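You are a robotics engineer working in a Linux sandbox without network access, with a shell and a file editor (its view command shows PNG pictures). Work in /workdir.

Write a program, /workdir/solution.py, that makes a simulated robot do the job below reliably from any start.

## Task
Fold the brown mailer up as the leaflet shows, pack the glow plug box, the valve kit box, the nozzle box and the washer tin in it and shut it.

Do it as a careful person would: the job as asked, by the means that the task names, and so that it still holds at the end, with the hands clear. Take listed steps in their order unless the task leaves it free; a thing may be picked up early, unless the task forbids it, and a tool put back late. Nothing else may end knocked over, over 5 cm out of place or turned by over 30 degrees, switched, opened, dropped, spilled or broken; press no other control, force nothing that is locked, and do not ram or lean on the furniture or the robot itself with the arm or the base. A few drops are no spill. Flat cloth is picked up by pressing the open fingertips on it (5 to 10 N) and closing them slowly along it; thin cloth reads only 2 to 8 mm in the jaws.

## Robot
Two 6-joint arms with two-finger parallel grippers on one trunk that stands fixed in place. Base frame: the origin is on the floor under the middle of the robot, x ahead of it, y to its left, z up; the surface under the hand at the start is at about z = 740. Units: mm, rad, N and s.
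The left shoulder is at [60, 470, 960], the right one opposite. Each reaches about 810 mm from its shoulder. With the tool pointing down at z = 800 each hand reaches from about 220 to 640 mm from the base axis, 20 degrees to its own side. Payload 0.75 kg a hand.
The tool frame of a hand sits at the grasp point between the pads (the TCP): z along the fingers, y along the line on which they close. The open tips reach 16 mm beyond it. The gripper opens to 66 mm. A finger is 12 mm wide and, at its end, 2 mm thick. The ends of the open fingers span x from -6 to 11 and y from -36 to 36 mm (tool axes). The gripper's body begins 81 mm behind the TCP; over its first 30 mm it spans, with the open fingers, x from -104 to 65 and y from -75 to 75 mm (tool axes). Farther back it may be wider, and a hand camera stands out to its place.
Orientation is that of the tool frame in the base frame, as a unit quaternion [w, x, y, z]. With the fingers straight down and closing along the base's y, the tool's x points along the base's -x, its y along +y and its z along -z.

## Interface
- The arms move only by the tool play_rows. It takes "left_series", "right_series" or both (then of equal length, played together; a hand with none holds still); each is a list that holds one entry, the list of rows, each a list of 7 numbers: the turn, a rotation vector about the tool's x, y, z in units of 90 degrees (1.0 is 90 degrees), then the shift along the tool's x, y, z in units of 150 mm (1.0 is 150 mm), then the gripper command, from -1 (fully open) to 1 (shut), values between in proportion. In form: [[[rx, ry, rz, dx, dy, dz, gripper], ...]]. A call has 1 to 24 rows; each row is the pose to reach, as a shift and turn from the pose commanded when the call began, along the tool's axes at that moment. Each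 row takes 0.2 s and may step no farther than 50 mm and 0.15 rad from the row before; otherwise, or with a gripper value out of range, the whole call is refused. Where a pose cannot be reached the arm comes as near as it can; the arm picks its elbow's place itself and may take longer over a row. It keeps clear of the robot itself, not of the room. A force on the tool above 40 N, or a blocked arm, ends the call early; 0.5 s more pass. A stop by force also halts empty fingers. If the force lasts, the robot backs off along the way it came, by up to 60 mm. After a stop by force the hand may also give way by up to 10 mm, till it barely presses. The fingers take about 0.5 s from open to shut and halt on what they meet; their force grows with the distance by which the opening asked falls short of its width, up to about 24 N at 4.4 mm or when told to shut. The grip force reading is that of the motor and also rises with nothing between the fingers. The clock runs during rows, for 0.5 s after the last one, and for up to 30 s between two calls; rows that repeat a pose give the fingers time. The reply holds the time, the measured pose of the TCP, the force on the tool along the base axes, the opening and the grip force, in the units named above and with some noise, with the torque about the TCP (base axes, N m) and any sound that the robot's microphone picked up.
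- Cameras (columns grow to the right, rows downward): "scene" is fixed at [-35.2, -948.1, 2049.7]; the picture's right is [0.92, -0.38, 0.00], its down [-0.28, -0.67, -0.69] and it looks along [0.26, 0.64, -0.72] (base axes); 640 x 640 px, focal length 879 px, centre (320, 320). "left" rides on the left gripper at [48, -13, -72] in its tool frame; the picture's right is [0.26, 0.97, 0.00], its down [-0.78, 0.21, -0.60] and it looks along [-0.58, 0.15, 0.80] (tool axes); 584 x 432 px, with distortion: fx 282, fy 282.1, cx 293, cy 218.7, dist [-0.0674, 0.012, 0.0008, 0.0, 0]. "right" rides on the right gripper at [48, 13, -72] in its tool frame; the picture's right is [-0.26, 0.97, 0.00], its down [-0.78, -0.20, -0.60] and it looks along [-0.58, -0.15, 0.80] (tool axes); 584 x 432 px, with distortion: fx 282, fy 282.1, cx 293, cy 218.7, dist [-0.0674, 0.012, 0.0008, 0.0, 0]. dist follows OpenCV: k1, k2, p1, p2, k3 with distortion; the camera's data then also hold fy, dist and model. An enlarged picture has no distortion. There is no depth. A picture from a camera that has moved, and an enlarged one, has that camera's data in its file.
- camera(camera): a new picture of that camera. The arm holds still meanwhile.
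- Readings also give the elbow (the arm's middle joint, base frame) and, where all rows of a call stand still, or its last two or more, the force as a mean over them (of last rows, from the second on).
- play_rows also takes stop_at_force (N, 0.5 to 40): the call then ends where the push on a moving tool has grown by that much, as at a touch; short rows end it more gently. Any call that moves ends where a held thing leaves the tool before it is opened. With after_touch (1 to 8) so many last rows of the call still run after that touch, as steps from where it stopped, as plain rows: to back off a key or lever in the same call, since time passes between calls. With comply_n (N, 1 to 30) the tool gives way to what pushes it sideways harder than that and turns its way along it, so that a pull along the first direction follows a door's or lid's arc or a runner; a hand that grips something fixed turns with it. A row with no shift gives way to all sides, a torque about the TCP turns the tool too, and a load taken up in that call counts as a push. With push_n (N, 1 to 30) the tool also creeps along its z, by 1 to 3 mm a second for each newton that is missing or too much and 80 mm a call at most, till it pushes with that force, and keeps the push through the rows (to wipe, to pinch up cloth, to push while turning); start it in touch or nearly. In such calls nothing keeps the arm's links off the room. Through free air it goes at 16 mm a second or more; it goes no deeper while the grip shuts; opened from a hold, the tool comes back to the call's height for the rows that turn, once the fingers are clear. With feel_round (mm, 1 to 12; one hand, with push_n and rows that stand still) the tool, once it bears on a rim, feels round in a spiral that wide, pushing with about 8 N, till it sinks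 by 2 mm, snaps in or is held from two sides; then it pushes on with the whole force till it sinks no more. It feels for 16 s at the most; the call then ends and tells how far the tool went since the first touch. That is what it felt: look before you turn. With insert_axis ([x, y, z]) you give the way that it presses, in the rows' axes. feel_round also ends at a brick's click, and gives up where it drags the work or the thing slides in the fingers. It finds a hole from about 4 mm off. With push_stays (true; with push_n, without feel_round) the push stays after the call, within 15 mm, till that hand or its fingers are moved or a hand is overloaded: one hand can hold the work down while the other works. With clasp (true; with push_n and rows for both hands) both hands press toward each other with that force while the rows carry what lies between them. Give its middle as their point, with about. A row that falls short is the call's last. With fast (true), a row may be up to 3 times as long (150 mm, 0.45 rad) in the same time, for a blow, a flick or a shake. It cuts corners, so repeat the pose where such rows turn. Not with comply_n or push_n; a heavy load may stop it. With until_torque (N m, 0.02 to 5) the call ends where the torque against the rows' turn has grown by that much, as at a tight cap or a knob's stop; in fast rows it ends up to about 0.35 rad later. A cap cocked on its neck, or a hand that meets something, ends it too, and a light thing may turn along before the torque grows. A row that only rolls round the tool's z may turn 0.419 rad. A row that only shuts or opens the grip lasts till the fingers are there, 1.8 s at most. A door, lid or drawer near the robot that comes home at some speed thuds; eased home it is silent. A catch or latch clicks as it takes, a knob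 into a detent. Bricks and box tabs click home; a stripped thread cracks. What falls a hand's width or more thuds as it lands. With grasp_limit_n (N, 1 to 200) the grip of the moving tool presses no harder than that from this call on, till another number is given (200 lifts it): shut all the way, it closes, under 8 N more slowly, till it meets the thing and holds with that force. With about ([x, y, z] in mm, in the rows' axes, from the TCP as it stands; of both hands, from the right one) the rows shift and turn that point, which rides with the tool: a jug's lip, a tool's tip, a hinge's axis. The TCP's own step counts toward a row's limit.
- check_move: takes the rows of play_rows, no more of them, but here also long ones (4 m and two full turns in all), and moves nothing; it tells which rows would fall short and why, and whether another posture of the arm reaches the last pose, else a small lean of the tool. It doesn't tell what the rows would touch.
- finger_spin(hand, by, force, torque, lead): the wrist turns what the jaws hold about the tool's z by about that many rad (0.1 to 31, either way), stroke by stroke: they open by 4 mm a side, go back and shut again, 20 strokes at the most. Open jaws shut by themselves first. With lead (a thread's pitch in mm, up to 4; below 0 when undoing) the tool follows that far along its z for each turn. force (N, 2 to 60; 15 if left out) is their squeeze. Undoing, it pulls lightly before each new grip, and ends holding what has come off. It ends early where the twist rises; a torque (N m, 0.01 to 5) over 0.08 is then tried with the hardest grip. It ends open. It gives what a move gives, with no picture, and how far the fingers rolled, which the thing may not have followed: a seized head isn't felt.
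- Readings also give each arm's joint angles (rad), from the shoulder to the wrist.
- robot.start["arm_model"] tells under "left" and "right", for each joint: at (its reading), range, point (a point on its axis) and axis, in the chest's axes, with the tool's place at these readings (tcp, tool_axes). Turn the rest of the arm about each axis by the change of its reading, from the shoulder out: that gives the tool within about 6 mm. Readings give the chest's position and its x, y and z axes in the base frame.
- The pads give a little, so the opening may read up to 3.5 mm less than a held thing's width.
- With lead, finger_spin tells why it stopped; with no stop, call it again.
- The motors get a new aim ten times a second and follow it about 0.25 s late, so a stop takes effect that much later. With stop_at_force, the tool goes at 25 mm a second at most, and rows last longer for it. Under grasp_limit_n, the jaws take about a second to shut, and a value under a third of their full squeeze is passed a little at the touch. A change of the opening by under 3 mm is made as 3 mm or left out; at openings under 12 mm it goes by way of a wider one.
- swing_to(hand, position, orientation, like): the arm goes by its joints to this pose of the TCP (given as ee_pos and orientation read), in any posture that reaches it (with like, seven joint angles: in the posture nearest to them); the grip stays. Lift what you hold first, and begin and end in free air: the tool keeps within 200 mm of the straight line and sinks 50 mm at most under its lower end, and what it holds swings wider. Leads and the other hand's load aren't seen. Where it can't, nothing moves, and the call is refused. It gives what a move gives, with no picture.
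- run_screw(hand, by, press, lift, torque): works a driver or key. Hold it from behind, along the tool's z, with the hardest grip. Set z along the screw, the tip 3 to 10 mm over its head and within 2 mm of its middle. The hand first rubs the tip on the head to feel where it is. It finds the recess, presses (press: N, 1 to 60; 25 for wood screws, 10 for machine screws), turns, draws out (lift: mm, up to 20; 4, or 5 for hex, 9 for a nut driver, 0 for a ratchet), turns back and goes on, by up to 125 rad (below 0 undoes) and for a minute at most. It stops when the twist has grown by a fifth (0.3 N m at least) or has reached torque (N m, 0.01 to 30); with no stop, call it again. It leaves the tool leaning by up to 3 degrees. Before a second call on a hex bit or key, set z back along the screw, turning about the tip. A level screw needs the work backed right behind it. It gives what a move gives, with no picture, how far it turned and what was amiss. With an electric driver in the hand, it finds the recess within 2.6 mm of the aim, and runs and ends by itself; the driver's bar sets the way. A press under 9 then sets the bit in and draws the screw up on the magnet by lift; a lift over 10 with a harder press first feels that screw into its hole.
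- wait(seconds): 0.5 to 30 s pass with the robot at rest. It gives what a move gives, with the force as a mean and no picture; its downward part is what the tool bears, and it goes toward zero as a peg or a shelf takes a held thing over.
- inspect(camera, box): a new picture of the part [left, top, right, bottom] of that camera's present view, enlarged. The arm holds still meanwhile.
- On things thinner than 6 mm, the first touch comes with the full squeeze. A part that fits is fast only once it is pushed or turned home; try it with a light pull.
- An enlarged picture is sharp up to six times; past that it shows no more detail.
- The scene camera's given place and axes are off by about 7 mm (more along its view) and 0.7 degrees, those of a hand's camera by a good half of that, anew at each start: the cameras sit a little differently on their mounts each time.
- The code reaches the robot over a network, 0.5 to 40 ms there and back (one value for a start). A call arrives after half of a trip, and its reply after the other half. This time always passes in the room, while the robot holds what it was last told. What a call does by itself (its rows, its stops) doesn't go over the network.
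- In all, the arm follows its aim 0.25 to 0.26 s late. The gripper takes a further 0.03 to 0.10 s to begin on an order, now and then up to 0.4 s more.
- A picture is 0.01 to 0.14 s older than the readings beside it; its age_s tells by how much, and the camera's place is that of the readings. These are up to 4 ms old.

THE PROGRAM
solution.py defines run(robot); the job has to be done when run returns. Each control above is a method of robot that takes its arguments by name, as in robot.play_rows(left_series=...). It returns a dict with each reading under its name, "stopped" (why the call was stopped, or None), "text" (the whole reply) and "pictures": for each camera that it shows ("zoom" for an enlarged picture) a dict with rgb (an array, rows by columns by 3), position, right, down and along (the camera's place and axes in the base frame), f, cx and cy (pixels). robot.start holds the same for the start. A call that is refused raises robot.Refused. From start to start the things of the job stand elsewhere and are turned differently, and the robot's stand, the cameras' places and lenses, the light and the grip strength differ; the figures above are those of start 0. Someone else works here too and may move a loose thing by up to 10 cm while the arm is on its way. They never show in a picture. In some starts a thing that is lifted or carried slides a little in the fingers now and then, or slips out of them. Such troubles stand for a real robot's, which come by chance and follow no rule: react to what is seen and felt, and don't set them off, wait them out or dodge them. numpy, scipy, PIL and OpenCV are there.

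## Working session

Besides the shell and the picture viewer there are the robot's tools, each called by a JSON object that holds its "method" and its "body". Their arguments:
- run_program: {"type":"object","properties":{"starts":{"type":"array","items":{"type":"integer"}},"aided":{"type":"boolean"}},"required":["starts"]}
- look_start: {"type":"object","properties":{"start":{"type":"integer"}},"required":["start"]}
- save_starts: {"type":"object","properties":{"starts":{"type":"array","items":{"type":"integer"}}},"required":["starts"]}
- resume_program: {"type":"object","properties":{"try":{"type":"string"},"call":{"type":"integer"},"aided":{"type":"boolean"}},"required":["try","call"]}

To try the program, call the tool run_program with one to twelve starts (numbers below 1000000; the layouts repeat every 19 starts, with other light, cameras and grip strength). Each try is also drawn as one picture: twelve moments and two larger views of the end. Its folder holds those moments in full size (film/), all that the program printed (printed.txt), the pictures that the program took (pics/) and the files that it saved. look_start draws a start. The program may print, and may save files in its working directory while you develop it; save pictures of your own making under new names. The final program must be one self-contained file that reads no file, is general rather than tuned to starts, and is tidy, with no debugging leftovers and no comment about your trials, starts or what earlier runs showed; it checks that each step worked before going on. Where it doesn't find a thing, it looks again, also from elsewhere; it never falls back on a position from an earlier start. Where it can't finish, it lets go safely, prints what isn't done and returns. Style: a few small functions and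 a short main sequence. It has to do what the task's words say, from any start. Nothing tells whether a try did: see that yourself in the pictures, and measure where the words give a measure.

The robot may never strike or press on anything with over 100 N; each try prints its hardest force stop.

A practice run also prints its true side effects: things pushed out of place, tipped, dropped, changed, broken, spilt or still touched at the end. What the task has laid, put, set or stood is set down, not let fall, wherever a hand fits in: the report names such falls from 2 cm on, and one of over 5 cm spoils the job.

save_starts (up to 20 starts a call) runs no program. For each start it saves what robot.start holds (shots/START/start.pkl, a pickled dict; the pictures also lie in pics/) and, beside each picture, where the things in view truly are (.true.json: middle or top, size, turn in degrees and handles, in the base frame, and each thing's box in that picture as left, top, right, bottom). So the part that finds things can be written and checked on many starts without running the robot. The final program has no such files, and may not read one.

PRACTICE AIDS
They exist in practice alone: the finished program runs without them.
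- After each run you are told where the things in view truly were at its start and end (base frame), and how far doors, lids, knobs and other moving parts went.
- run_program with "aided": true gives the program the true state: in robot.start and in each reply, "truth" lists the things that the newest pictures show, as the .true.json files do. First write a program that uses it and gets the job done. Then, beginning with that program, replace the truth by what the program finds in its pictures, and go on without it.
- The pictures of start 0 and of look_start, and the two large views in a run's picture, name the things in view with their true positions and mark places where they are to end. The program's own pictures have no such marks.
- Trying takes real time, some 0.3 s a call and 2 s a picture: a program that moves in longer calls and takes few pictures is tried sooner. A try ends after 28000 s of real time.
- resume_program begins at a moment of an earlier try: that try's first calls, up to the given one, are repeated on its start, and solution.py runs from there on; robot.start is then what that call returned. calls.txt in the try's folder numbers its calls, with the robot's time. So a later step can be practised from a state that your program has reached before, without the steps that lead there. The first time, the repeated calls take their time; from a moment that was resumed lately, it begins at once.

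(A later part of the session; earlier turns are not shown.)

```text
truly, at the end (base frame, mm): brown mailer middle [380.0, 152.0, 741.0], turned 77.0 degrees; glow plug box middle [332.0, -144.0, 762.0], turned 107.0 degrees; valve kit box middle [402.0, -158.0, 761.0], turned 107.0 degrees; nozzle box middle [516.0, -138.0, 762.0], turned 101.0 degrees; washer tin middle [449.0, -72.0, 761.0], turned 104.0 degrees; brown mailer right lid wing middle [351.0, 265.0, 853.0], turned to 1.1 degrees (shut 90.0, open 0.0); brown mailer tuck flap middle [326.0, 165.0, 930.0], turned to 1.1 degrees (shut 90.0, open 0.0); orange t-shirt middle [329.0, 593.0, 783.0], its own corners (two of the hem, then the upper outer ends) [[211.0, 580.0, 749.0], [366.0, 613.0, 745.0], [244.0, 467.0, 756.0], [243.0, 665.0, 749.0]], the middle of its top edge [465.0, 536.0, 746.0], 14% lying open; blue cloth middle [396.0, -353.0, 758.0], its own corners [[512.0, -309.0, 751.0], [477.0, -391.0, 741.0], [298.0, -347.0, 741.0], [393.0, -262.0, 748.0]], 26% lying open; brown mailer right wall top middle [410.0, 278.0, 791.0], turned to 34.2 degrees (shut 90.0, open 0.0); brown mailer right inner wall middle [404.0, 252.0, 804.0], turned to 73.5 degrees (shut 90.0, open 0.0); laundry tray middle [337.0, 586.0, 762.0], turned -84.0 degrees; brown mailer lid middle [326.0, 165.0, 852.0], turned to -0.5 degrees (shut 90.0, open 0.0); brown mailer right back ear middle [371.0, 247.0, 769.0], turned to 89.0 degrees (shut 90.0, open 0.0); brown mailer right outer wall middle [406.0, 260.0, 765.0], turned to 52.0 degrees (shut 90.0, open 0.0); brown mailer right front ear middle [430.0, 233.0, 769.0], turned to 89.0 degrees (shut 90.0, open 0.0)
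truly, parts that move: brown mailer front wall turns from 90 (shut) to 0 (open) degrees: 0 at the start, 0 to 140.8 on the way, 89.9 at the end; brown mailer right front ear turns from 90 (shut) to 0 (open) degrees: -0 at the start, -9.1 to 165.6 on the way, 89 at the end; brown mailer right outer wall turns from 90 (shut) to 0 (open) degrees: -0 at the start, -3.4 to 90.5 on the way, 52 at the end; brown mailer right wall top turns from 90 (shut) to 0 (open) degrees: 0 at the start, -5.8 to 60.3 on the way, 34.2 at the end; brown mailer left front ear turns from 90 (shut) to 0 (open) degrees: -0 at the start, -9.1 to 156.4 on the way, 89.5 at the end; brown mailer back wall turns from 90 (shut) to 0 (open) degrees: -0 at the start, -0.1 to 142.5 on the way, 89.7 at the end; brown mailer right inner wall turns from 90 (shut) to 0 (open) degrees: 0 at the start, 0 to 119.7 on the way, 73.5 at the end; brown mailer left outer wall turns from 90 (shut) to 0 (open) degrees: -0 at the start, -10.3 to 90.6 on the way, 89.5 at the end
Could not fold the left side (attempt 1 of 4): there is no place where the hands can do it
Could not fold the right side (attempt 1 of 4): the side wall's tabs did not click home
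Could not fold the right side (attempt 2 of 4): the side wall's tabs did not click home
Could not fold the right side (attempt 3 of 4): the side wall's tabs did not click home
Could not fold the right side (attempt 4 of 4): the side wall's tabs did not click home
Not done: fold the right side, fold the right wing, find the things, pack the things, check the wings, refold the left wing, refold the right wing, shut the lid

start 140: the program ran to its end; ended at 2348 s after 1010 calls; force stops 0; side effects: none; picture: runs/111_start140/film.png
truly, at the start (base frame, mm): brown mailer middle [441.0, 225.0, 741.0], turned -52.0 degrees; glow plug box middle [612.0, -115.0, 762.0], turned -76.0 degrees; brown mailer inside top [444.0, 227.0, 743.0], turned -52.0 degrees; valve kit box middle [543.0, -98.0, 761.0], turned -76.0 degrees; nozzle box middle [428.0, -113.0, 762.0], turned -82.0 degrees; washer tin middle [492.0, -181.0, 761.0], turned -79.0 degrees; brown mailer front wall middle [376.0, 174.0, 741.0], turned to 0.0 degrees (shut 90.0, open 0.0); brown mailer left front ear middle [307.0, 264.0, 741.0], turned to -0.0 degrees (shut 90.0, open 0.0); blue cloth middle [500.0, -338.0, 758.0], its own corners [[609.0, -280.0, 751.0], [585.0, -366.0, 741.0], [403.0, -345.0, 741.0], [485.0, -249.0, 748.0]], 26% lying open; brown mailer right front ear middle [447.0, 85.0, 741.0], turned to -0.0 degrees (shut 90.0, open 0.0); brown mailer left outer wall middle [365.0, 321.0, 741.0], turned to -0.0 degrees (shut 90.0, open 0.0); brown mailer left wall top middle [346.0, 347.0, 741.0], turned to 0.0 degrees (shut 90.0, open 0.0); brown mailer right outer wall middle [516.0, 128.0, 741.0], turned to -0.0 degrees (shut 90.0, open 0.0); brown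 mailer left inner wall middle [326.0, 372.0, 741.0], turned to 0.0 degrees (shut 90.0, open 0.0); brown mailer back wall middle [506.0, 276.0, 741.0], turned to -0.0 degrees (shut 90.0, open 0.0); brown mailer right wall top middle [536.0, 103.0, 741.0], turned to 0.0 degrees (shut 90.0, open 0.0)
truly, at the end (base frame, mm): brown mailer middle [350.0, 170.0, 741.0], turned 110.0 degrees; glow plug box middle [319.0, 160.0, 753.0], turned -72.0 degrees; brown mailer inside top [347.0, 169.0, 743.0], turned 110.0 degrees; valve kit box middle [380.0, 128.0, 752.0], turned -160.0 degrees; nozzle box middle [353.0, 229.0, 753.0], turned 21.0 degrees; washer tin middle [360.0, 179.0, 752.0], turned 171.0 degrees; orange t-shirt middle [312.0, 591.0, 783.0], its own corners (two of the hem, then the upper outer ends) [[197.0, 563.0, 749.0], [346.0, 616.0, 745.0], [244.0, 455.0, 756.0], [218.0, 651.0, 749.0]], the middle of its top edge [454.0, 552.0, 746.0], 14% lying open; brown mailer right lid wing middle [325.0, 245.0, 814.0], turned to 97.0 degrees (shut 90.0, open 0.0); brown mailer right wall top middle [319.0, 254.0, 799.0], turned to 93.7 degrees (shut 90.0, open 0.0); laundry tray middle [321.0, 585.0, 762.0], turned -76.0 degrees; brown mailer right outer wall middle [318.0, 258.0, 771.0], turned to 89.5 degrees (shut 90.0, open 0.0); brown mailer tuck flap middle [402.0, 189.0, 855.0], turned to 53.6 degrees (shut 90.0, open 0.0); brown mailer lid middle [340.0, 166.0, 831.0], turned to 51.9 degrees (shut 90.0, open 0.0); blue cloth middle [500.0, -338.0, 758.0], its own corners [[609.0, -280.0, 751.0], [585.0, -366.0, 741.0], [403.0, -345.0, 741.0], [485.0, -249.0, 748.0]], 26% lying open; brown mailer front wall middle [401.0, 189.0, 770.0], turned to 90.8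 degrees (shut 90.0, open 0.0); brown mailer back wall middle [300.0, 151.0, 771.0], turned to 91.2 degrees (shut 90.0, open 0.0)
truly, parts that move: brown mailer front wall turns from 90 (shut) to 0 (open) degrees: 0 at the start, 0 to 142.2 on the way, 90.8 at the end; brown mailer left front ear turns from 90 (shut) to 0 (open) degrees: -0 at the start, -12.2 to 154.7 on the way, 89.5 at the end; brown mailer right front ear turns from 90 (shut) to 0 (open) degrees: -0 at the start, -12.2 to 165.8 on the way, 89.5 at the end; brown mailer left outer wall turns from 90 (shut) to 0 (open) degrees: -0 at the start, -4.8 to 90.6 on the way, 89.6 at the end; brown mailer left wall top turns from 90 (shut) to 0 (open) degrees: 0 at the start, 0 to 95.1 on the way, 94 at the end; brown mailer right outer wall turns from 90 (shut) to 0 (open) degrees: -0 at the start, -0.6 to 90.6 on the way, 89.5 at the end; brown mailer left inner wall turns from 90 (shut) to 0 (open) degrees: 0 at the start, -0.1 to 104.2 on the way, 85.3 at the end; brown mailer back wall turns from 90 (shut) to 0 (open) degrees: -0 at the start, -0.1 to 140.3 on the way, 91.2 at the end
Could not pack the things (attempt 1 of 4): the mailer does not seem to be where it was
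Could not pack the things (attempt 2 of 4): the valve kit box is out of reach
Could not shut the lid (attempt 1 of 4): the flap did not go in behind the front wall

start 141: the program ran to its end; ended at 1721 s after 722 calls; force stops 0; side effects: none; picture: runs/111_start141/film.png
truly, at the start (base frame, mm): brown mailer middle [360.0, 241.0, 741.0], turned -67.0 degrees; glow plug box middle [539.0, -111.0, 762.0], turned -75.0 degrees; brown mailer inside top [364.0, 242.0, 743.0], turned -67.0 degrees; valve kit box middle [471.0, -94.0, 761.0], turned -75.0 degrees; nozzle box middle [355.0, -110.0, 762.0], turned -81.0 degrees; washer tin middle [420.0, -178.0, 761.0], turned -78.0 degrees; brown mailer back wall middle [437.0, 273.0, 741.0], turned to -0.0 degrees (shut 90.0, open 0.0); brown mailer right outer wall middle [408.0, 128.0, 741.0], turned to -0.0 degrees (shut 90.0, open 0.0); brown mailer right back ear middle [480.0, 168.0, 741.0], turned to 0.0 degrees (shut 90.0, open 0.0); brown mailer front wall middle [284.0, 208.0, 741.0], turned to 0.0 degrees (shut 90.0, open 0.0); brown mailer right wall top middle [421.0, 98.0, 741.0], turned to 0.0 degrees (shut 90.0, open 0.0); brown mailer right front ear middle [329.0, 104.0, 741.0], turned to -0.0 degrees (shut 90.0, open 0.0); brown mailer lid middle [512.0, 305.0, 741.0], turned to -0.0 degrees (shut 90.0, open 0.0); brown mailer right lid wing middle [552.0, 210.0, 741.0], turned to 0.0 degrees (shut 90.0, open 0.0); brown mailer right inner wall middle [433.0, 69.0, 741.0], turned to 0.0 degrees (shut 90.0, open 0.0); brown mailer left back ear middle [391.0, 377.0, 741.0], turned to 0.0 degrees (shut 90.0, open 0.0)
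truly, at the end (base frame, mm): brown mailer left wall top middle [362.0, 277.0, 799.0], turned to 94.5 degrees (shut 90.0, open 0.0); orange t-shirt middle [312.0, 617.0, 783.0], its own corners (two of the hem, then the upper outer ends) [[195.0, 598.0, 749.0], [348.0, 639.0, 745.0], [233.0, 487.0, 756.0], [223.0, 684.0, 749.0]], the middle of its top edge [450.0, 567.0, 746.0], 14% lying open; brown mailer left outer wall middle [361.0, 280.0, 771.0], turned to 89.5 degrees (shut 90.0, open 0.0); brown mailer left lid wing middle [366.0, 266.0, 776.0], turned to 98.5 degrees (shut 90.0, open 0.0); blue cloth middle [428.0, -324.0, 758.0], its own corners [[541.0, -274.0, 751.0], [511.0, -359.0, 741.0], [330.0, -324.0, 741.0], [420.0, -234.0, 748.0]], 26% lying open; laundry tray middle [320.0, 610.0, 762.0], turned -81.0 degrees; brown mailer lid middle [392.0, 192.0, 797.0], turned to 91.2 degrees (shut 90.0, open 0.0); brown mailer front wall middle [341.0, 173.0, 770.0], turned to 89.1 degrees (shut 90.0, open 0.0); brown mailer tuck flap middle [344.0, 174.0, 769.0], turned to 88.3 degrees (shut 90.0, open 0.0); brown mailer back wall middle [442.0, 210.0, 771.0], turned to 91.3 degrees (shut 90.0, open 0.0); brown mailer right wall top middle [422.0, 107.0, 799.0], turned to 94.1 degrees (shut 90.0, open 0.0); brown mailer right lid wing middle [420.0, 116.0, 776.0], turned to 93.8 degrees (shut 90.0, open 0.0); brown mailer right inner wall middle [421.0, 110.0, 771.0], turned to 85.1 degrees (shut 90.0, open 0.0); brown mailer right outer wall middle [423.0, 104.0, 771.0], turned to 89.5 degrees (shut 90.0, open 0.0); spares board middle [449.0, -129.0, 746.0], turned -78.0 degrees
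truly, parts that move: brown mailer back wall turns from 90 (shut) to 0 (open) degrees: -0 at the start, -0.1 to 146.9 on the way, 91.3 at the end; brown mailer right outer wall turns from 90 (shut) to 0 (open) degrees: -0 at the start, -1.1 to 90.6 on the way, 89.5 at the end; brown mailer right back ear turns from 90 (shut) to 0 (open) degrees: 0 at the start, -25.5 to 159.9 on the way, 89.5 at the end; brown mailer front wall turns from 90 (shut) to 0 (open) degrees: 0 at the start, 0 to 142.6 on the way, 89.1 at the end; brown mailer right wall top turns from 90 (shut) to 0 (open) degrees: 0 at the start, -0.9 to 98.5 on the way, 94.1 at the end; brown mailer right front ear turns from 90 (shut) to 0 (open) degrees: -0 at the start, -13.1 to 158.8 on the way, 89.5 at the end; brown mailer lid turns from 90 (shut) to 0 (open) degrees: -0 at the start, -2.2 to 91.2 on the way, 91.2 at the end; brown mailer right lid wing turns from 90 (shut) to 0 (open) degrees: 0 at the start, 0 to 166.3 on the way, 93.8 at the end
Could not shut the lid (attempt 1 of 4): the flap did not go in behind the front wall

start 142: the program ran to its end; ended at 1688 s after 728 calls; force stops 0; side effects: none; picture: runs/111_start142/film.png
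truly, at the start (base frame, mm): brown mailer middle [388.0, 231.0, 741.0], turned -92.0 degrees; glow plug box middle [576.0, -107.0, 762.0], turned -83.0 degrees; brown mailer inside top [392.0, 231.0, 743.0], turned -92.0 degrees; valve kit box middle [510.0, -81.0, 761.0], turned -83.0 degrees; nozzle box middle [394.0, -82.0, 762.0], turned -89.0 degrees; washer tin middle [449.0, -158.0, 761.0], turned -86.0 degrees; brown mailer right front ear middle [302.0, 121.0, 741.0], turned to -0.0 degrees (shut 90.0, open 0.0); brown mailer front wall middle [306.0, 235.0, 741.0], turned to 0.0 degrees (shut 90.0, open 0.0); brown mailer right outer wall middle [383.0, 109.0, 741.0], turned to -0.0 degrees (shut 90.0, open 0.0); brown mailer right wall top middle [382.0, 77.0, 741.0], turned to 0.0 degrees (shut 90.0, open 0.0); brown mailer right inner wall middle [381.0, 45.0, 741.0], turned to 0.0 degrees (shut 90.0, open 0.0); brown mailer right back ear middle [465.0, 114.0, 741.0], turned to 0.0 degrees (shut 90.0, open 0.0); brown mailer back wall middle [472.0, 228.0, 741.0], turned to -0.0 degrees (shut 90.0, open 0.0); brown mailer left front ear middle [312.0, 348.0, 741.0], turned to -0.0 degrees (shut 90.0, open 0.0); brown mailer left outer wall middle [394.0, 354.0, 741.0], turned to -0.0 degrees (shut 90.0, open 0.0); brown mailer right lid wing middle [549.0, 121.0, 741.0], turned to 0.0 degrees (shut 90.0, open 0.0)
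truly, at the end (base frame, mm): brown mailer middle [412.0, 208.0, 741.0], turned 116.0 degrees; brown mailer right wall top middle [372.0, 289.0, 800.0], turned to 83.5 degrees (shut 90.0, open 0.0); orange t-shirt middle [308.0, 609.0, 783.0], its own corners (two of the hem, then the upper outer ends) [[192.0, 585.0, 749.0], [343.0, 633.0, 745.0], [235.0, 476.0, 756.0], [216.0, 672.0, 749.0]], the middle of its top edge [449.0, 565.0, 746.0], 14% lying open; brown mailer right outer wall middle [371.0, 292.0, 771.0], turned to 89.6 degrees (shut 90.0, open 0.0); brown mailer right inner wall middle [374.0, 286.0, 772.0], turned to 95.8 degrees (shut 90.0, open 0.0); brown mailer right lid wing middle [376.0, 280.0, 776.0], turned to 96.6 degrees (shut 90.0, open 0.0); laundry tray middle [317.0, 603.0, 762.0], turned -78.0 degrees; blue cloth middle [464.0, -326.0, 758.0], its own corners [[575.0, -272.0, 751.0], [548.0, -357.0, 741.0], [366.0, -330.0, 741.0], [452.0, -236.0, 748.0]], 26% lying open; brown mailer lid middle [412.0, 208.0, 797.0], turned to 91.2 degrees (shut 90.0, open 0.0); brown mailer front wall middle [461.0, 233.0, 770.0], turned to 89.1 degrees (shut 90.0, open 0.0); brown mailer tuck flap middle [458.0, 231.0, 769.0], turned to 88.4 degrees (shut 90.0, open 0.0); brown mailer back wall middle [364.0, 185.0, 771.0], turned to 91.3 degrees (shut 90.0, open 0.0); brown mailer left wall top middle [452.0, 128.0, 799.0], turned to 94.8 degrees (shut 90.0, open 0.0); brown mailer left lid wing middle [448.0, 135.0, 776.0], turned to 91.3 degrees (shut 90.0, open 0.0); brown mailer left inner wall middle [450.0, 131.0, 770.0], turned to 84.5 degrees (shut 90.0, open 0.0); brown mailer left outer wall middle [454.0, 125.0, 771.0], turned to 89.6 degrees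 (shut 90.0, open 0.0)
truly, parts that move: brown mailer right front ear turns from 90 (shut) to 0 (open) degrees: -0 at the start, -10.6 to 160.1 on the way, 89.5 at the end; brown mailer front wall turns from 90 (shut) to 0 (open) degrees: 0 at the start, 0 to 141.5 on the way, 89.1 at the end; brown mailer right outer wall turns from 90 (shut) to 0 (open) degrees: -0 at the start, -2 to 90.6 on the way, 89.6 at the end; brown mailer right wall top turns from 90 (shut) to 0 (open) degrees: 0 at the start, -0.9 to 97.2 on the way, 83.5 at the end; brown mailer right inner wall turns from 90 (shut) to 0 (open) degrees: 0 at the start, -0.5 to 99 on the way, 95.8 at the end; brown mailer right back ear turns from 90 (shut) to 0 (open) degrees: 0 at the start, -24.4 to 155.6 on the way, 89.5 at the end; brown mailer back wall turns from 90 (shut) to 0 (open) degrees: -0 at the start, -0 to 146.5 on the way, 91.3 at the end; brown mailer left front ear turns from 90 (shut) to 0 (open) degrees: -0 at the start, -10.6 to 152.5 on the way, 89.5 at the end
Could not shut the lid (attempt 1 of 4): the flap did not go in behind the front wall

start 143: the program ran to its end; ended at 1896 s after 784 calls; force stops 0; side effects: none; picture: runs/111_start143/film.png
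truly, at the start (base frame, mm): brown mailer middle [378.0, 193.0, 741.0], turned -81.0 degrees; glow plug box middle [518.0, -132.0, 762.0], turned -80.0 degrees; brown mailer inside top [382.0, 193.0, 743.0], turned -81.0 degrees; valve kit box middle [451.0, -111.0, 761.0], turned -80.0 degrees; nozzle box middle [335.0, -118.0, 762.0], turned -86.0 degrees; washer tin middle [395.0, -190.0, 761.0], turned -83.0 degrees; spares board middle [427.0, -144.0, 746.0], turned -83.0 degrees; brown mailer right inner wall middle [406.0, 8.0, 741.0], turned to 0.0 degrees (shut 90.0, open 0.0); blue cloth middle [362.0, -375.0, 758.0], its own corners [[481.0, -342.0, 751.0], [439.0, -421.0, 741.0], [265.0, -360.0, 741.0], [367.0, -284.0, 748.0]], 26% lying open; brown mailer right wall top middle [401.0, 40.0, 741.0], turned to 0.0 degrees (shut 90.0, open 0.0); brown mailer front wall middle [296.0, 180.0, 741.0], turned to 0.0 degrees (shut 90.0, open 0.0); brown mailer right outer wall middle [397.0, 72.0, 741.0], turned to -0.0 degrees (shut 90.0, open 0.0); brown mailer right front ear middle [315.0, 68.0, 741.0], turned to -0.0 degrees (shut 90.0, open 0.0); red peg middle [620.0, -233.0, 746.0], turned -3.0 degrees; yellow peg middle [621.0, -283.0, 746.0], turned 6.0 degrees; brown mailer left front ear middle [280.0, 293.0, 741.0], turned to -0.0 degrees (shut 90.0, open 0.0)
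truly, at the end (base frame, mm): brown mailer middle [439.0, 221.0, 741.0], turned 12.0 degrees; valve kit box middle [391.0, 202.0, 752.0], turned -82.0 degrees; brown mailer tuck flap middle [434.0, 242.0, 912.0], turned to 67.8 degrees (shut 90.0, open 0.0); brown mailer lid middle [428.0, 270.0, 852.0], turned to 4.5 degrees (shut 90.0, open 0.0); brown mailer left lid wing middle [353.0, 232.0, 851.0], turned to 90.9 degrees (shut 90.0, open 0.0); blue cloth middle [362.0, -375.0, 758.0], its own corners [[481.0, -342.0, 751.0], [439.0, -421.0, 741.0], [265.0, -360.0, 741.0], [367.0, -284.0, 748.0]], 26% lying open; orange t-shirt middle [384.0, 573.0, 783.0], its own corners (two of the hem, then the upper outer ends) [[265.0, 572.0, 749.0], [423.0, 590.0, 745.0], [287.0, 456.0, 756.0], [305.0, 653.0, 749.0]], the middle of its top edge [514.0, 504.0, 746.0], 14% lying open; laundry tray middle [391.0, 566.0, 762.0], turned -89.0 degrees; brown mailer back wall middle [427.0, 274.0, 771.0], turned to 90.1 degrees (shut 90.0, open 0.0); brown mailer left wall top middle [351.0, 202.0, 799.0], turned to 94.6 degrees (shut 90.0, open 0.0); brown mailer left back ear middle [344.0, 232.0, 769.0], turned to 89.5 degrees (shut 90.0, open 0.0); brown mailer left outer wall middle [347.0, 201.0, 771.0], turned to 89.5 degrees (shut 90.0, open 0.0); brown mailer left inner wall middle [354.0, 203.0, 770.0], turned to 84.7 degrees (shut 90.0, open 0.0); brown mailer right outer wall middle [530.0, 241.0, 771.0], turned to 89.5 degrees (shut 90.0, open 0.0); brown mailer front wall middle [450.0, 168.0, 770.0], turned to 90.0 degrees (shut 90.0, open 0.0); spares board middle [427.0, -144.0, 746.0], turned -83.0 degrees
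truly, parts that move: brown mailer right inner wall turns from 90 (shut) to 0 (open) degrees: 0 at the start, 0 to 99 on the way, 95.2 at the end; brown mailer right wall top turns from 90 (shut) to 0 (open) degrees: 0 at the start, -1.1 to 98.7 on the way, 84 at the end; brown mailer front wall turns from 90 (shut) to 0 (open) degrees: 0 at the start, 0 to 142.2 on the way, 90 at the end; brown mailer right outer wall turns from 90 (shut) to 0 (open) degrees: -0 at the start, -2.5 to 90.6 on the way, 89.5 at the end; brown mailer right front ear turns from 90 (shut) to 0 (open) degrees: -0 at the start, -12.3 to 161.6 on the way, 89.5 at the end; brown mailer left front ear turns from 90 (shut) to 0 (open) degrees: -0 at the start, -12.3 to 154.8 on the way, 89.5 at the end; brown mailer left inner wall turns from 90 (shut) to 0 (open) degrees: 0 at the start, 0 to 107.7 on the way, 84.7 at the end; brown mailer left wall top turns from 90 (shut) to 0 (open) degrees: 0 at the start, 0 to 95.1 on the way, 94.6 at the end
Could not shut the lid (attempt 1 of 4): the mailer could not be made out
Could not shut the lid (attempt 2 of 4): the mailer could not be made out
Could not shut the lid (attempt 3 of 4): the mailer could not be made out
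Could not shut the lid (attempt 4 of 4): the mailer could not be made out
Not done: shut the lid

start 144: the program ran to its end; ended at 1701 s after 733 calls; force stops 0; side effects: none; picture: runs/111_start144/film.png
truly, at the start (base frame, mm): brown mailer middle [353.0, 149.0, 741.0], turned -78.0 degrees; glow plug box middle [563.0, -163.0, 762.0], turned -78.0 degrees; brown mailer inside top [357.0, 150.0, 743.0], turned -78.0 degrees; valve kit box middle [495.0, -143.0, 761.0], turned -78.0 degrees; nozzle box middle [379.0, -152.0, 762.0], turned -84.0 degrees; washer tin middle [441.0, -224.0, 761.0], turned -81.0 degrees; brown mailer front wall middle [272.0, 132.0, 741.0], turned to 0.0 degrees (shut 90.0, open 0.0); brown mailer right inner wall middle [392.0, -34.0, 741.0], turned to 0.0 degrees (shut 90.0, open 0.0); brown mailer right outer wall middle [378.0, 29.0, 741.0], turned to -0.0 degrees (shut 90.0, open 0.0); brown mailer right front ear middle [297.0, 21.0, 741.0], turned to -0.0 degrees (shut 90.0, open 0.0); spares board middle [472.0, -177.0, 746.0], turned -81.0 degrees; brown mailer right wall top middle [385.0, -3.0, 741.0], turned to 0.0 degrees (shut 90.0, open 0.0); brown mailer back wall middle [434.0, 166.0, 741.0], turned to -0.0 degrees (shut 90.0, open 0.0); brown mailer right back ear middle [456.0, 55.0, 741.0], turned to 0.0 degrees (shut 90.0, open 0.0); brown mailer left front ear middle [249.0, 243.0, 741.0], turned to -0.0 degrees (shut 90.0, open 0.0); brown mailer left outer wall middle [327.0, 269.0, 741.0], turned to -0.0 degrees (shut 90.0, open 0.0)
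truly, at the end (base frame, mm): orange t-shirt middle [307.0, 547.0, 783.0], its own corners (two of the hem, then the upper outer ends) [[188.0, 549.0, 748.0], [346.0, 563.0, 745.0], [207.0, 433.0, 756.0], [231.0, 629.0, 749.0]], the middle of its top edge [435.0, 474.0, 746.0], 14% lying open; brown mailer right wall top middle [369.0, 280.0, 799.0], turned to 90.5 degrees (shut 90.0, open 0.0); laundry tray middle [313.0, 539.0, 762.0], turned -90.0 degrees; blue cloth middle [428.0, -404.0, 758.0], its own corners [[543.0, -357.0, 751.0], [510.0, -441.0, 741.0], [330.0, -401.0, 741.0], [422.0, -313.0, 748.0]], 26% lying open; brown mailer right outer wall middle [368.0, 283.0, 771.0], turned to 89.5 degrees (shut 90.0, open 0.0); brown mailer right inner wall middle [370.0, 276.0, 771.0], turned to 88.8 degrees (shut 90.0, open 0.0); brown mailer lid middle [392.0, 192.0, 797.0], turned to 91.3 degrees (shut 90.0, open 0.0); brown mailer back wall middle [341.0, 179.0, 771.0], turned to 91.3 degrees (shut 90.0, open 0.0); brown mailer front wall middle [445.0, 206.0, 770.0], turned to 89.2 degrees (shut 90.0, open 0.0); brown mailer tuck flap middle [442.0, 205.0, 769.0], turned to 88.3 degrees (shut 90.0, open 0.0); spares board middle [472.0, -177.0, 746.0], turned -81.0 degrees; brown mailer left wall top middle [415.0, 105.0, 799.0], turned to 94.3 degrees (shut 90.0, open 0.0); brown mailer left lid wing middle [412.0, 113.0, 776.0], turned to 90.0 degrees (shut 90.0, open 0.0); brown mailer left inner wall middle [414.0, 109.0, 771.0], turned to 85.0 degrees (shut 90.0, open 0.0); brown mailer left outer wall middle [416.0, 102.0, 771.0], turned to 89.5 degrees (shut 90.0, open 0.0)
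truly, parts that move: brown mailer front wall turns from 90 (shut) to 0 (open) degrees: 0 at the start, 0 to 145.2 on the way, 89.2 at the end; brown mailer right inner wall turns from 90 (shut) to 0 (open) degrees: 0 at the start, 0 to 99.5 on the way, 88.8 at the end; brown mailer right outer wall turns from 90 (shut) to 0 (open) degrees: -0 at the start, -1 to 90.6 on the way, 89.5 at the end; brown mailer right front ear turns from 90 (shut) to 0 (open) degrees: -0 at the start, -19.9 to 161.7 on the way, 89.5 at the end; brown mailer right wall top turns from 90 (shut) to 0 (open) degrees: 0 at the start, -2.7 to 98.2 on the way, 90.5 at the end; brown mailer back wall turns from 90 (shut) to 0 (open) degrees: -0 at the start, -0 to 145.5 on the way, 91.3 at the end; brown mailer right back ear turns from 90 (shut) to 0 (open) degrees: 0 at the start, -21.8 to 156.6 on the way, 89.5 at the end; brown mailer left front ear turns from 90 (shut) to 0 (open) degrees: -0 at the start, -19.9 to 155 on the way, 89.5 at the end
Could not shut the lid (attempt 1 of 4): the flap did not go in behind the front wall

start 146: the program ran to its end; ended at 1984 s after 823 calls; force stops 0; side effects: none; picture: runs/111_start146/film.png
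truly, at the start (base frame, mm): brown mailer middle [302.0, 328.0, 741.0], turned -80.0 degrees; glow plug box middle [524.0, -11.0, 762.0], turned -74.0 degrees; brown mailer inside top [306.0, 329.0, 743.0], turned -80.0 degrees; valve kit box middle [454.0, 4.0, 761.0], turned -74.0 degrees; nozzle box middle [340.0, -16.0, 762.0], turned -80.0 degrees; washer tin middle [407.0, -82.0, 761.0], turned -77.0 degrees; spares board middle [434.0, -32.0, 746.0], turned -77.0 degrees; brown mailer right inner wall middle [335.0, 144.0, 741.0], turned to 0.0 degrees (shut 90.0, open 0.0); brown mailer right wall top middle [329.0, 176.0, 741.0], turned to 0.0 degrees (shut 90.0, open 0.0); blue cloth middle [408.0, -232.0, 758.0], its own corners [[521.0, -182.0, 751.0], [491.0, -266.0, 741.0], [310.0, -231.0, 741.0], [400.0, -141.0, 748.0]], 26% lying open; brown mailer lid middle [464.0, 357.0, 741.0], turned to -0.0 degrees (shut 90.0, open 0.0); brown mailer back wall middle [384.0, 343.0, 741.0], turned to -0.0 degrees (shut 90.0, open 0.0); brown mailer left lid wing middle [447.0, 459.0, 741.0], turned to 0.0 degrees (shut 90.0, open 0.0); brown mailer right outer wall middle [323.0, 208.0, 741.0], turned to -0.0 degrees (shut 90.0, open 0.0); brown mailer left back ear middle [363.0, 454.0, 741.0], turned to 0.0 degrees (shut 90.0, open 0.0); brown mailer right front ear middle [241.0, 202.0, 741.0], turned to -0.0 degrees (shut 90.0, open 0.0)
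truly, at the end (base frame, mm): brown mailer right wall top middle [309.0, 236.0, 800.0], turned to 84.1 degrees (shut 90.0, open 0.0); brown mailer right outer wall middle [308.0, 239.0, 771.0], turned to 89.5 degrees (shut 90.0, open 0.0); brown mailer right inner wall middle [311.0, 233.0, 772.0], turned to 95.1 degrees (shut 90.0, open 0.0); brown mailer right lid wing middle [313.0, 226.0, 776.0], turned to 97.2 degrees (shut 90.0, open 0.0); blue cloth middle [408.0, -232.0, 758.0], its own corners [[521.0, -182.0, 751.0], [491.0, -266.0, 741.0], [310.0, -231.0, 741.0], [400.0, -141.0, 748.0]], 26% lying open; orange t-shirt middle [293.0, 709.0, 783.0], its own corners (two of the hem, then the upper outer ends) [[176.0, 690.0, 749.0], [329.0, 732.0, 745.0], [214.0, 579.0, 756.0], [203.0, 777.0, 749.0]], the middle of its top edge [431.0, 660.0, 746.0], 14% lying open; brown mailer lid middle [343.0, 153.0, 797.0], turned to 91.5 degrees (shut 90.0, open 0.0); laundry tray middle [301.0, 703.0, 762.0], turned -81.0 degrees; brown mailer front wall middle [394.0, 174.0, 770.0], turned to 89.4 degrees (shut 90.0, open 0.0); brown mailer tuck flap middle [391.0, 173.0, 769.0], turned to 88.0 degrees (shut 90.0, open 0.0); brown mailer back wall middle [294.0, 133.0, 771.0], turned to 91.0 degrees (shut 90.0, open 0.0)
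truly, parts that move: brown mailer right inner wall turns from 90 (shut) to 0 (open) degrees: 0 at the start, 0 to 100 on the way, 95.1 at the end; brown mailer right wall top turns from 90 (shut) to 0 (open) degrees: 0 at the start, -0.9 to 98.5 on the way, 84.1 at the end; brown mailer lid turns from 90 (shut) to 0 (open) degrees: -0 at the start, -2.7 to 91.5 on the way, 91.5 at the end; brown mailer back wall turns from 90 (shut) to 0 (open) degrees: -0 at the start, -0 to 146.7 on the way, 91 at the end; brown mailer left lid wing turns from 90 (shut) to 0 (open) degrees: 0 at the start, -11.7 to 164 on the way, 91.3 at the end; brown mailer right outer wall turns from 90 (shut) to 0 (open) degrees: -0 at the start, -2.8 to 90.6 on the way, 89.5 at the end; brown mailer left back ear turns from 90 (shut) to 0 (open) degrees: 0 at the start, -27.2 to 152.8 on the way, 89.5 at the end; brown mailer right front ear turns from 90 (shut) to 0 (open) degrees: -0 at the start, -11.9 to 160.2 on the way, 89.5 at the end
Could not fold the left side (attempt 1 of 4): the mailer does not seem to be where it was
Could not pack the things (attempt 1 of 4): the left hand fell short
Could not shut the lid (attempt 1 of 4): the flap did not go in behind the front wall
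Could not shut the lid (attempt 2 of 4): the flap did not go in behind the front wall

start 148: the program ran to its end; ended at 1945 s after 772 calls; force stops 3, the hardest at 44 N; side effects: none; picture: runs/111_start148/film.png
truly, at the start (base frame, mm): brown mailer middle [375.0, 359.0, 741.0], turned -67.0 degrees; glow plug box middle [571.0, 43.0, 762.0], turned -77.0 degrees; brown mailer inside top [379.0, 360.0, 743.0], turned -67.0 degrees; valve kit box middle [502.0, 61.0, 761.0], turned -77.0 degrees; nozzle box middle [387.0, 49.0, 762.0], turned -83.0 degrees; washer tin middle [450.0, -21.0, 761.0], turned -80.0 degrees; brown mailer back wall middle [451.0, 392.0, 741.0], turned to -0.0 degrees (shut 90.0, open 0.0); brown mailer left back ear middle [405.0, 495.0, 741.0], turned to 0.0 degrees (shut 90.0, open 0.0); brown mailer left outer wall middle [326.0, 471.0, 741.0], turned to -0.0 degrees (shut 90.0, open 0.0); brown mailer front wall middle [299.0, 326.0, 741.0], turned to 0.0 degrees (shut 90.0, open 0.0); brown mailer left wall top middle [314.0, 501.0, 741.0], turned to 0.0 degrees (shut 90.0, open 0.0); brown mailer lid middle [526.0, 424.0, 741.0], turned to -0.0 degrees (shut 90.0, open 0.0); brown mailer left front ear middle [255.0, 430.0, 741.0], turned to -0.0 degrees (shut 90.0, open 0.0); brown mailer right back ear middle [495.0, 287.0, 741.0], turned to 0.0 degrees (shut 90.0, open 0.0); brown mailer left lid wing middle [486.0, 519.0, 741.0], turned to 0.0 degrees (shut 90.0, open 0.0); brown mailer right outer wall middle [424.0, 246.0, 741.0], turned to -0.0 degrees (shut 90.0, open 0.0)
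truly, at the end (base frame, mm): brown mailer middle [346.0, 294.0, 741.0], turned 109.0 degrees; brown mailer right lid wing middle [321.0, 369.0, 820.0], turned to 97.4 degrees (shut 90.0, open 0.0); brown mailer tuck flap middle [388.0, 309.0, 856.0], turned to 77.9 degrees (shut 90.0, open 0.0); brown mailer right wall top middle [316.0, 379.0, 800.0], turned to 81.7 degrees (shut 90.0, open 0.0); brown mailer lid middle [332.0, 289.0, 835.0], turned to 45.9 degrees (shut 90.0, open 0.0); brown mailer right outer wall middle [315.0, 382.0, 771.0], turned to 89.6 degrees (shut 90.0, open 0.0); brown mailer back wall middle [295.0, 277.0, 771.0], turned to 91.3 degrees (shut 90.0, open 0.0); brown mailer front wall middle [397.0, 312.0, 770.0], turned to 90.5 degrees (shut 90.0, open 0.0); brown mailer left lid wing middle [373.0, 216.0, 820.0], turned to 88.7 degrees (shut 90.0, open 0.0); brown mailer left wall top middle [375.0, 209.0, 799.0], turned to 94.1 degrees (shut 90.0, open 0.0); brown mailer left inner wall middle [374.0, 212.0, 771.0], turned to 85.2 degrees (shut 90.0, open 0.0); brown mailer left outer wall middle [376.0, 206.0, 771.0], turned to 89.6 degrees (shut 90.0, open 0.0); orange t-shirt middle [274.0, 720.0, 783.0], its own corners (two of the hem, then the upper outer ends) [[159.0, 690.0, 749.0], [307.0, 745.0, 745.0], [208.0, 583.0, 756.0], [178.0, 778.0, 749.0]], the middle of its top edge [416.0, 684.0, 746.0], 14% lying open; laundry tray middle [282.0, 714.0, 762.0], turned -75.0 degrees; blue cloth middle [478.0, -206.0, 758.0], its own corners [[586.0, -146.0, 751.0], [564.0, -232.0, 741.0], [381.0, -215.0, 741.0], [462.0, -117.0, 748.0]], 26% lying open
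truly, parts that move: brown mailer back wall turns from 90 (shut) to 0 (open) degrees: -0 at the start, -0.1 to 142.6 on the way, 91.3 at the end; brown mailer left back ear turns from 90 (shut) to 0 (open) degrees: 0 at the start, -17.4 to 150.9 on the way, 89.5 at the end; brown mailer left outer wall turns from 90 (shut) to 0 (open) degrees: -0 at the start, -6.2 to 90.7 on the way, 89.6 at the end; brown mailer front wall turns from 90 (shut) to 0 (open) degrees: 0 at the start, 0 to 146.6 on the way, 90.5 at the end; brown mailer left wall top turns from 90 (shut) to 0 (open) degrees: 0 at the start, 0 to 95.2 on the way, 94.1 at the end; brown mailer lid turns from 90 (shut) to 0 (open) degrees: -0 at the start, -3.5 to 76.4 on the way, 45.9 at the end; brown mailer left front ear turns from 90 (shut) to 0 (open) degrees: -0 at the start, -25 to 158.3 on the way, 89.5 at the end; brown mailer right back ear turns from 90 (shut) to 0 (open) degrees: 0 at the start, -13.6 to 159.4 on the way, 89.5 at the end
Could not fold the left wing (attempt 1 of 4): the wingL panel does not stay folded
Could not shut the lid (attempt 1 of 4): the mailer could not be made out
Could not shut the lid (attempt 2 of 4): the flap did not go in behind the front wall
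Could not shut the lid (attempt 3 of 4): the left hand was stopped in row 4 (left hand): the force on the tool passed its limit at 44 N (the readings are from after the stop); the commanded pose is now the measured one
Could not shut the lid (attempt 4 of 4): the left hand was stopped in row 3 (left hand): the force on the tool passed its limit at 43 N (the readings are from after the stop); the commanded pose is now the measured one
Not done: shut the lid

start 150: the program ran to its end; ended at 1895 s after 830 calls; force stops 1, the hardest at 44 N; side effects: none; picture: runs/111_start150/film.png
truly, at the start (base frame, mm): brown mailer middle [371.0, 315.0, 741.0], turned -77.0 degrees; glow plug box middle [539.0, -18.0, 762.0], turned -86.0 degrees; brown mailer inside top [375.0, 315.0, 743.0], turned -77.0 degrees; valve kit box middle [475.0, 11.0, 761.0], turned -86.0 degrees; nozzle box middle [359.0, 18.0, 762.0], turned -92.0 degrees; washer tin middle [410.0, -62.0, 761.0], turned -89.0 degrees; brown mailer back wall middle [452.0, 333.0, 741.0], turned to -0.0 degrees (shut 90.0, open 0.0); brown mailer front wall middle [290.0, 297.0, 741.0], turned to 0.0 degrees (shut 90.0, open 0.0); brown mailer left outer wall middle [345.0, 434.0, 741.0], turned to -0.0 degrees (shut 90.0, open 0.0); brown mailer left back ear middle [426.0, 443.0, 741.0], turned to 0.0 degrees (shut 90.0, open 0.0); brown mailer left front ear middle [267.0, 408.0, 741.0], turned to -0.0 degrees (shut 90.0, open 0.0); brown mailer right outer wall middle [398.0, 195.0, 741.0], turned to -0.0 degrees (shut 90.0, open 0.0); brown mailer left wall top middle [338.0, 466.0, 741.0], turned to 0.0 degrees (shut 90.0, open 0.0); brown mailer right back ear middle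 [476.0, 221.0, 741.0], turned to 0.0 degrees (shut 90.0, open 0.0); brown mailer right front ear middle [316.0, 186.0, 741.0], turned to -0.0 degrees (shut 90.0, open 0.0); brown mailer lid middle [532.0, 350.0, 741.0], turned to -0.0 degrees (shut 90.0, open 0.0)
truly, at the end (base frame, mm): brown mailer right wall top middle [336.0, 276.0, 800.0], turned to 81.6 degrees (shut 90.0, open 0.0); brown mailer right outer wall middle [335.0, 278.0, 771.0], turned to 89.6 degrees (shut 90.0, open 0.0); brown mailer right inner wall middle [338.0, 272.0, 772.0], turned to 97.6 degrees (shut 90.0, open 0.0); brown mailer right lid wing middle [341.0, 265.0, 776.0], turned to 98.3 degrees (shut 90.0, open 0.0); brown mailer lid middle [379.0, 196.0, 797.0], turned to 91.3 degrees (shut 90.0, open 0.0); orange t-shirt middle [330.0, 693.0, 783.0], its own corners (two of the hem, then the upper outer ends) [[212.0, 678.0, 749.0], [367.0, 715.0, 745.0], [247.0, 566.0, 756.0], [243.0, 764.0, 749.0]], the middle of its top edge [467.0, 640.0, 746.0], 14% lying open; blue cloth middle [416.0, -251.0, 758.0], its own corners [[530.0, -204.0, 751.0], [497.0, -288.0, 741.0], [318.0, -247.0, 741.0], [411.0, -160.0, 748.0]], 26% lying open; brown mailer front wall middle [427.0, 222.0, 770.0], turned to 89.2 degrees (shut 90.0, open 0.0); brown mailer back wall middle [332.0, 171.0, 771.0], turned to 91.2 degrees (shut 90.0, open 0.0); laundry tray middle [338.0, 687.0, 762.0], turned -82.0 degrees; brown mailer left wall top middle [422.0, 117.0, 799.0], turned to 94.3 degrees (shut 90.0, open 0.0); brown mailer left lid wing middle [418.0, 124.0, 776.0], turned to 90.5 degrees (shut 90.0, open 0.0); brown mailer left inner wall middle [420.0, 120.0, 771.0], turned to 84.9 degrees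 (shut 90.0, open 0.0); brown mailer left outer wall middle [424.0, 114.0, 771.0], turned to 89.5 degrees (shut 90.0, open 0.0)
truly, parts that move: brown mailer back wall turns from 90 (shut) to 0 (open) degrees: -0 at the start, -0.1 to 141.3 on the way, 91.2 at the end; brown mailer front wall turns from 90 (shut) to 0 (open) degrees: 0 at the start, 0 to 146.9 on the way, 89.2 at the end; brown mailer left outer wall turns from 90 (shut) to 0 (open) degrees: -0 at the start, -5.8 to 90.8 on the way, 89.5 at the end; brown mailer left back ear turns from 90 (shut) to 0 (open) degrees: 0 at the start, -13.7 to 151 on the way, 89.5 at the end; brown mailer left front ear turns from 90 (shut) to 0 (open) degrees: -0 at the start, -24.5 to 160.4 on the way, 89.5 at the end; brown mailer right outer wall turns from 90 (shut) to 0 (open) degrees: -0 at the start, -0.3 to 90.6 on the way, 89.6 at the end; brown mailer left wall top turns from 90 (shut) to 0 (open) degrees: 0 at the start, -0.2 to 95.1 on the way, 94.3 at the end; brown mailer right back ear turns from 90 (shut) to 0 (open) degrees: 0 at the start, -10.8 to 162 on the way, 89.5 at the end
Could not fold up the front wall (attempt 1 of 4): the left hand was stopped in row 16 (right hand): the force on the tool passed its limit at 44 N (the readings are from after the stop); the commanded pose is now the measured one
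Could not shut the lid (attempt 1 of 4): the flap did not go in behind the front wall
Could not shut the lid (attempt 2 of 4): the flap did not go in behind the front wall

start 156: the program ran to its end; ended at 1494 s after 650 calls; force stops 1, the hardest at 40 N; side effects: none; picture: runs/111_start156/film.png
truly, at the start (base frame, mm): brown mailer middle [379.0, 329.0, 741.0], turned -66.0 degrees; glow plug box middle [573.0, -12.0, 762.0], turned -74.0 degrees; brown mailer inside top [382.0, 330.0, 743.0], turned -66.0 degrees; valve kit box middle [504.0, 3.0, 761.0], turned -74.0 degrees; nozzle box middle [389.0, -14.0, 762.0], turned -80.0 degrees; washer tin middle [455.0, -81.0, 761.0], turned -77.0 degrees; brown mailer back wall middle [455.0, 362.0, 741.0], turned to -0.0 degrees (shut 90.0, open 0.0); brown mailer front wall middle [303.0, 295.0, 741.0], turned to 0.0 degrees (shut 90.0, open 0.0); brown mailer left outer wall middle [329.0, 441.0, 741.0], turned to -0.0 degrees (shut 90.0, open 0.0); brown mailer left back ear middle [408.0, 466.0, 741.0], turned to 0.0 degrees (shut 90.0, open 0.0); brown mailer left front ear middle [258.0, 400.0, 741.0], turned to -0.0 degrees (shut 90.0, open 0.0); brown mailer left wall top middle [316.0, 470.0, 741.0], turned to 0.0 degrees (shut 90.0, open 0.0); brown mailer right outer wall middle [428.0, 217.0, 741.0], turned to -0.0 degrees (shut 90.0, open 0.0); brown mailer right back ear middle [499.0, 258.0, 741.0], turned to 0.0 degrees (shut 90.0, open 0.0); brown mailer lid middle [529.0, 395.0, 741.0], turned to -0.0 degrees (shut 90.0, open 0.0); brown mailer right front ear middle [350.0, 192.0, 741.0], turned to -0.0 degrees (shut 90.0, open 0.0)
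truly, at the end (base frame, mm): brown mailer middle [420.0, 173.0, 741.0], turned 122.0 degrees; glow plug box middle [392.0, 157.0, 753.0], turned 124.0 degrees; valve kit box middle [457.0, 137.0, 752.0], turned -147.0 degrees; nozzle box middle [400.0, 219.0, 753.0], turned -146.0 degrees; brown mailer right lid wing middle [367.0, 236.0, 839.0], turned to 92.2 degrees (shut 90.0, open 0.0); brown mailer right wall top middle [372.0, 250.0, 800.0], turned to 84.3 degrees (shut 90.0, open 0.0); brown mailer tuck flap middle [433.0, 181.0, 890.0], turned to 77.7 degrees (shut 90.0, open 0.0); brown mailer right outer wall middle [370.0, 253.0, 771.0], turned to 89.5 degrees (shut 90.0, open 0.0); brown mailer right inner wall middle [374.0, 247.0, 772.0], turned to 95.0 degrees (shut 90.0, open 0.0); brown mailer lid middle [393.0, 157.0, 847.0], turned to 22.9 degrees (shut 90.0, open 0.0); orange t-shirt middle [291.0, 702.0, 783.0], its own corners (two of the hem, then the upper outer ends) [[175.0, 678.0, 749.0], [326.0, 726.0, 745.0], [218.0, 568.0, 756.0], [199.0, 765.0, 749.0]], the middle of its top edge [432.0, 658.0, 746.0], 14% lying open; blue cloth middle [446.0, -234.0, 758.0], its own corners [[558.0, -180.0, 751.0], [531.0, -265.0, 741.0], [349.0, -238.0, 741.0], [435.0, -144.0, 748.0]], 26% lying open; laundry tray middle [300.0, 696.0, 762.0], turned -78.0 degrees; brown mailer front wall middle [466.0, 202.0, 770.0], turned to 90.1 degrees (shut 90.0, open 0.0); brown mailer back wall middle [375.0, 145.0, 771.0], turned to 91.3 degrees (shut 90.0, open 0.0); brown mailer left lid wing middle [453.0, 98.0, 839.0], turned to 90.8 degrees (shut 90.0, open 0.0)
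truly, parts that move: brown mailer back wall turns from 90 (shut) to 0 (open) degrees: -0 at the start, -0.3 to 144.1 on the way, 91.3 at the end; brown mailer front wall turns from 90 (shut) to 0 (open) degrees: 0 at the start, 0 to 142.6 on the way, 90.1 at the end; brown mailer left outer wall turns from 90 (shut) to 0 (open) degrees: -0 at the start, -0.1 to 90.7 on the way, 89.6 at the end; brown mailer left back ear turns from 90 (shut) to 0 (open) degrees: 0 at the start, -20.9 to 161.2 on the way, 89.5 at the end; brown mailer left front ear turns from 90 (shut) to 0 (open) degrees: -0 at the start, -13 to 152.8 on the way, 89.5 at the end; brown mailer left wall top turns from 90 (shut) to 0 (open) degrees: 0 at the start, 0 to 95.1 on the way, 94.8 at the end; brown mailer right outer wall turns from 90 (shut) to 0 (open) degrees: -0 at the start, -0.7 to 90.6 on the way, 89.5 at the end; brown mailer right back ear turns from 90 (shut) to 0 (open) degrees: 0 at the start, -18 to 158.3 on the way, 89.5 at the end
Could not lift the front wall (attempt 1 of 4): the left hand was stopped in row 3 (left hand): the force on the tool passed its limit at 40 N (the readings are from after the stop); the commanded pose is now the measured one
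```

```bash
cd /workdir/runs; for d in 111_*; do echo "$d $(head -1 $d/log.txt) $(sed -n '/mark s11/,/mark s12/p' $d/log.txt | grep gauge | cut -c7- | tr '\n' ';')"; done; for n in 156 140; do echo "=== $n"; sed -n '/FORCED tuck/,$p' 111_start$n/log.txt | grep -v '^@\|^go\|why\|^way\|^there' | sed -E 's/ (no|va|gl|wa)[xyzt]=-?[0-9]+//g' | cut -c1-130 | tail -45; done
```

```text
111_start129 SCENARIO 2 wingL 89 0.8 90.3;wingR 89 0.9 92.7;
111_start138 SCENARIO 0 
111_start139 SCENARIO 3 
111_start140 SCENARIO 3 wingL 74 0.7 75.7;wingR 91 0.7 93.5;
111_start141 SCENARIO 2 wingL 87 0.7 90.7;wingR 93 6.0 93.8;wingR 95 1.5 93.8;
111_start142 SCENARIO 1 wingL 94 5.9 91.0;wingR 95 1.1 93.4;wingL 91 2.6 91.0;
111_start143 SCENARIO 2 wingL 92 5.9 91.1;wingR 96 0.7 94.9;wingL 89 0.6 91.1;
111_start144 SCENARIO 3 wingL 88 0.6 89.7;wingR 93 0.9 94.7;
111_start146 SCENARIO 1 wingL 91 0.9 90.9;wingR 94 6.0 93.3;wingR 95 0.7 93.3;
111_start148 SCENARIO 3 wingL 89 0.8 88.9;wingR 95 6.0 92.9;wingL 89 1.1 88.9;wingR 87 2.4 92.9;
111_start150 SCENARIO 1 wingL 90 1.0 90.3;wingR 96 0.6 97.0;
111_start156 SCENARIO 1 wingL 95 2.2 90.8;wingR 90 4 92.2;wingL 94 0.9 90.8;wingR 90 6.0 92.2;wingR 89 1.3 92.2;
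=== 156
FORCED tuck
choose 0.0 [0, 0, -1]
look 0.57 87 [ 3.6 -0.4 -1.5] -0.0
   #635 L=12 TF=134
   #636 L=42
   #637 L=46 x=420 y=173 yaw=212
   #638 L=31 TF=78
   #639 L=23
look 0.03 7 [-1.1  0.3 -0.1] -0.1
look 0.53 187 [-30.9  15.1   1. ] 13.9
look 0.29 143 [-32.3  18.6  -0. ] 14.0
gauge lid 25 0.8 22.9
look 0.01 3 [-0.   0.7 -0.4] -0.0
look 0.55 154 [-31.   16.5  -0.1] 14.0
gauge lid 24 4 22.9
look 0.05 23 [-1.3 -3.8 -0.7] -0.1
look 0.48 167 [-37.1  16.   -1.5] 14.3
look 0.75 152 [-35.6  15.   -1.9] 14.5
gauge lid 89 0.8 22.9
== mark s15 646 1488.1
=== 140
look 0.54 185 [3.3 0.4 2. ] -0.6
look 0.54 185 [3.3 0.4 2. ] -0.6
look 0.54 184 [3.3 0.4 2. ] -0.6
gauge wingL 95 6.0 94.3
look 0.6 165 [-1.2  1.6  2. ] -0.4
look 0.6 165 [-1.3  1.6  2. ] -0.4
gauge wingL 95 6.0 94.3
look 0.65 210 [-2.6 -3.3  0.3] 0.4
look 0.63 206 [-2.5 -3.4  0.3] 0.3
gauge wingL 95 6.0 94.3
here [376.2 174.7 740. ] -158 0.7717902943232144 [1.3 0.2] [Failed('the left hand has no way to get there'), 1]
look 0.64 233 [-0.1  0.4 -2.3] -0.1
look 0.47 167 [-0.1  0.9 -2.9] -0.2
gauge flap 63 1.3 61.5
gauge lid 46 4 45.7
look 0.83 270 [0.6 3.3 2. ] 0.2
gauge lid 47 4 45.7
look 0.78 131 [ 0.2 -1.9 -0.7] -0.5
gauge lid 48 0.7 45.7
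choose 1.24 [62, 82, 0]
look 0.6 76 [3.8 0.5 1. ] -0.6
   #982 LLW=97 y=174
choose 0.22 [0, 0, 1]
   #984 LLW=100
look 0.45 53 [ 1.6 -2.2 -0.4] -0.6
   #987 LLW=106 L=61 TF=116
  TXT 988 2301.3 ['stopped in row 3 (left hand): the held thing left the tool; the commanded pose is now the measured one'] stoppe
   #988 LLW=103 L=64 TF=102 x=356 y=171
   #993 LLW=94
   #994 FW=91 L=86 TF=54 x=350
   #995 TF=43
   #996 L=82 TF=53
   #997 L=52
look 0.02 8 [-0.   2.3 -0.4] -0.0
look 0.43 129 [20.9 -4.2 -0.3] 0.1
look 0.33 137 [22.  -0.1 -0.5] 0.6
gauge lid 24 4 51.9
look 0.07 32 [ 2.  -3.5 -0.7] 0.3
look 0.45 168 [18.1 -2.7 -2.2] 0.1
look 0.51 164 [18.9 -3.4 -0.4] 0.6
gauge lid 88 4 51.9
look 0.58 193 [20.1 -3.7 -2.1] 0.4
look 0.43 153 [19.9 -4.4 -0.3] 0.4
gauge lid 93 4 51.9
== mark s15 1003 2335.0
```

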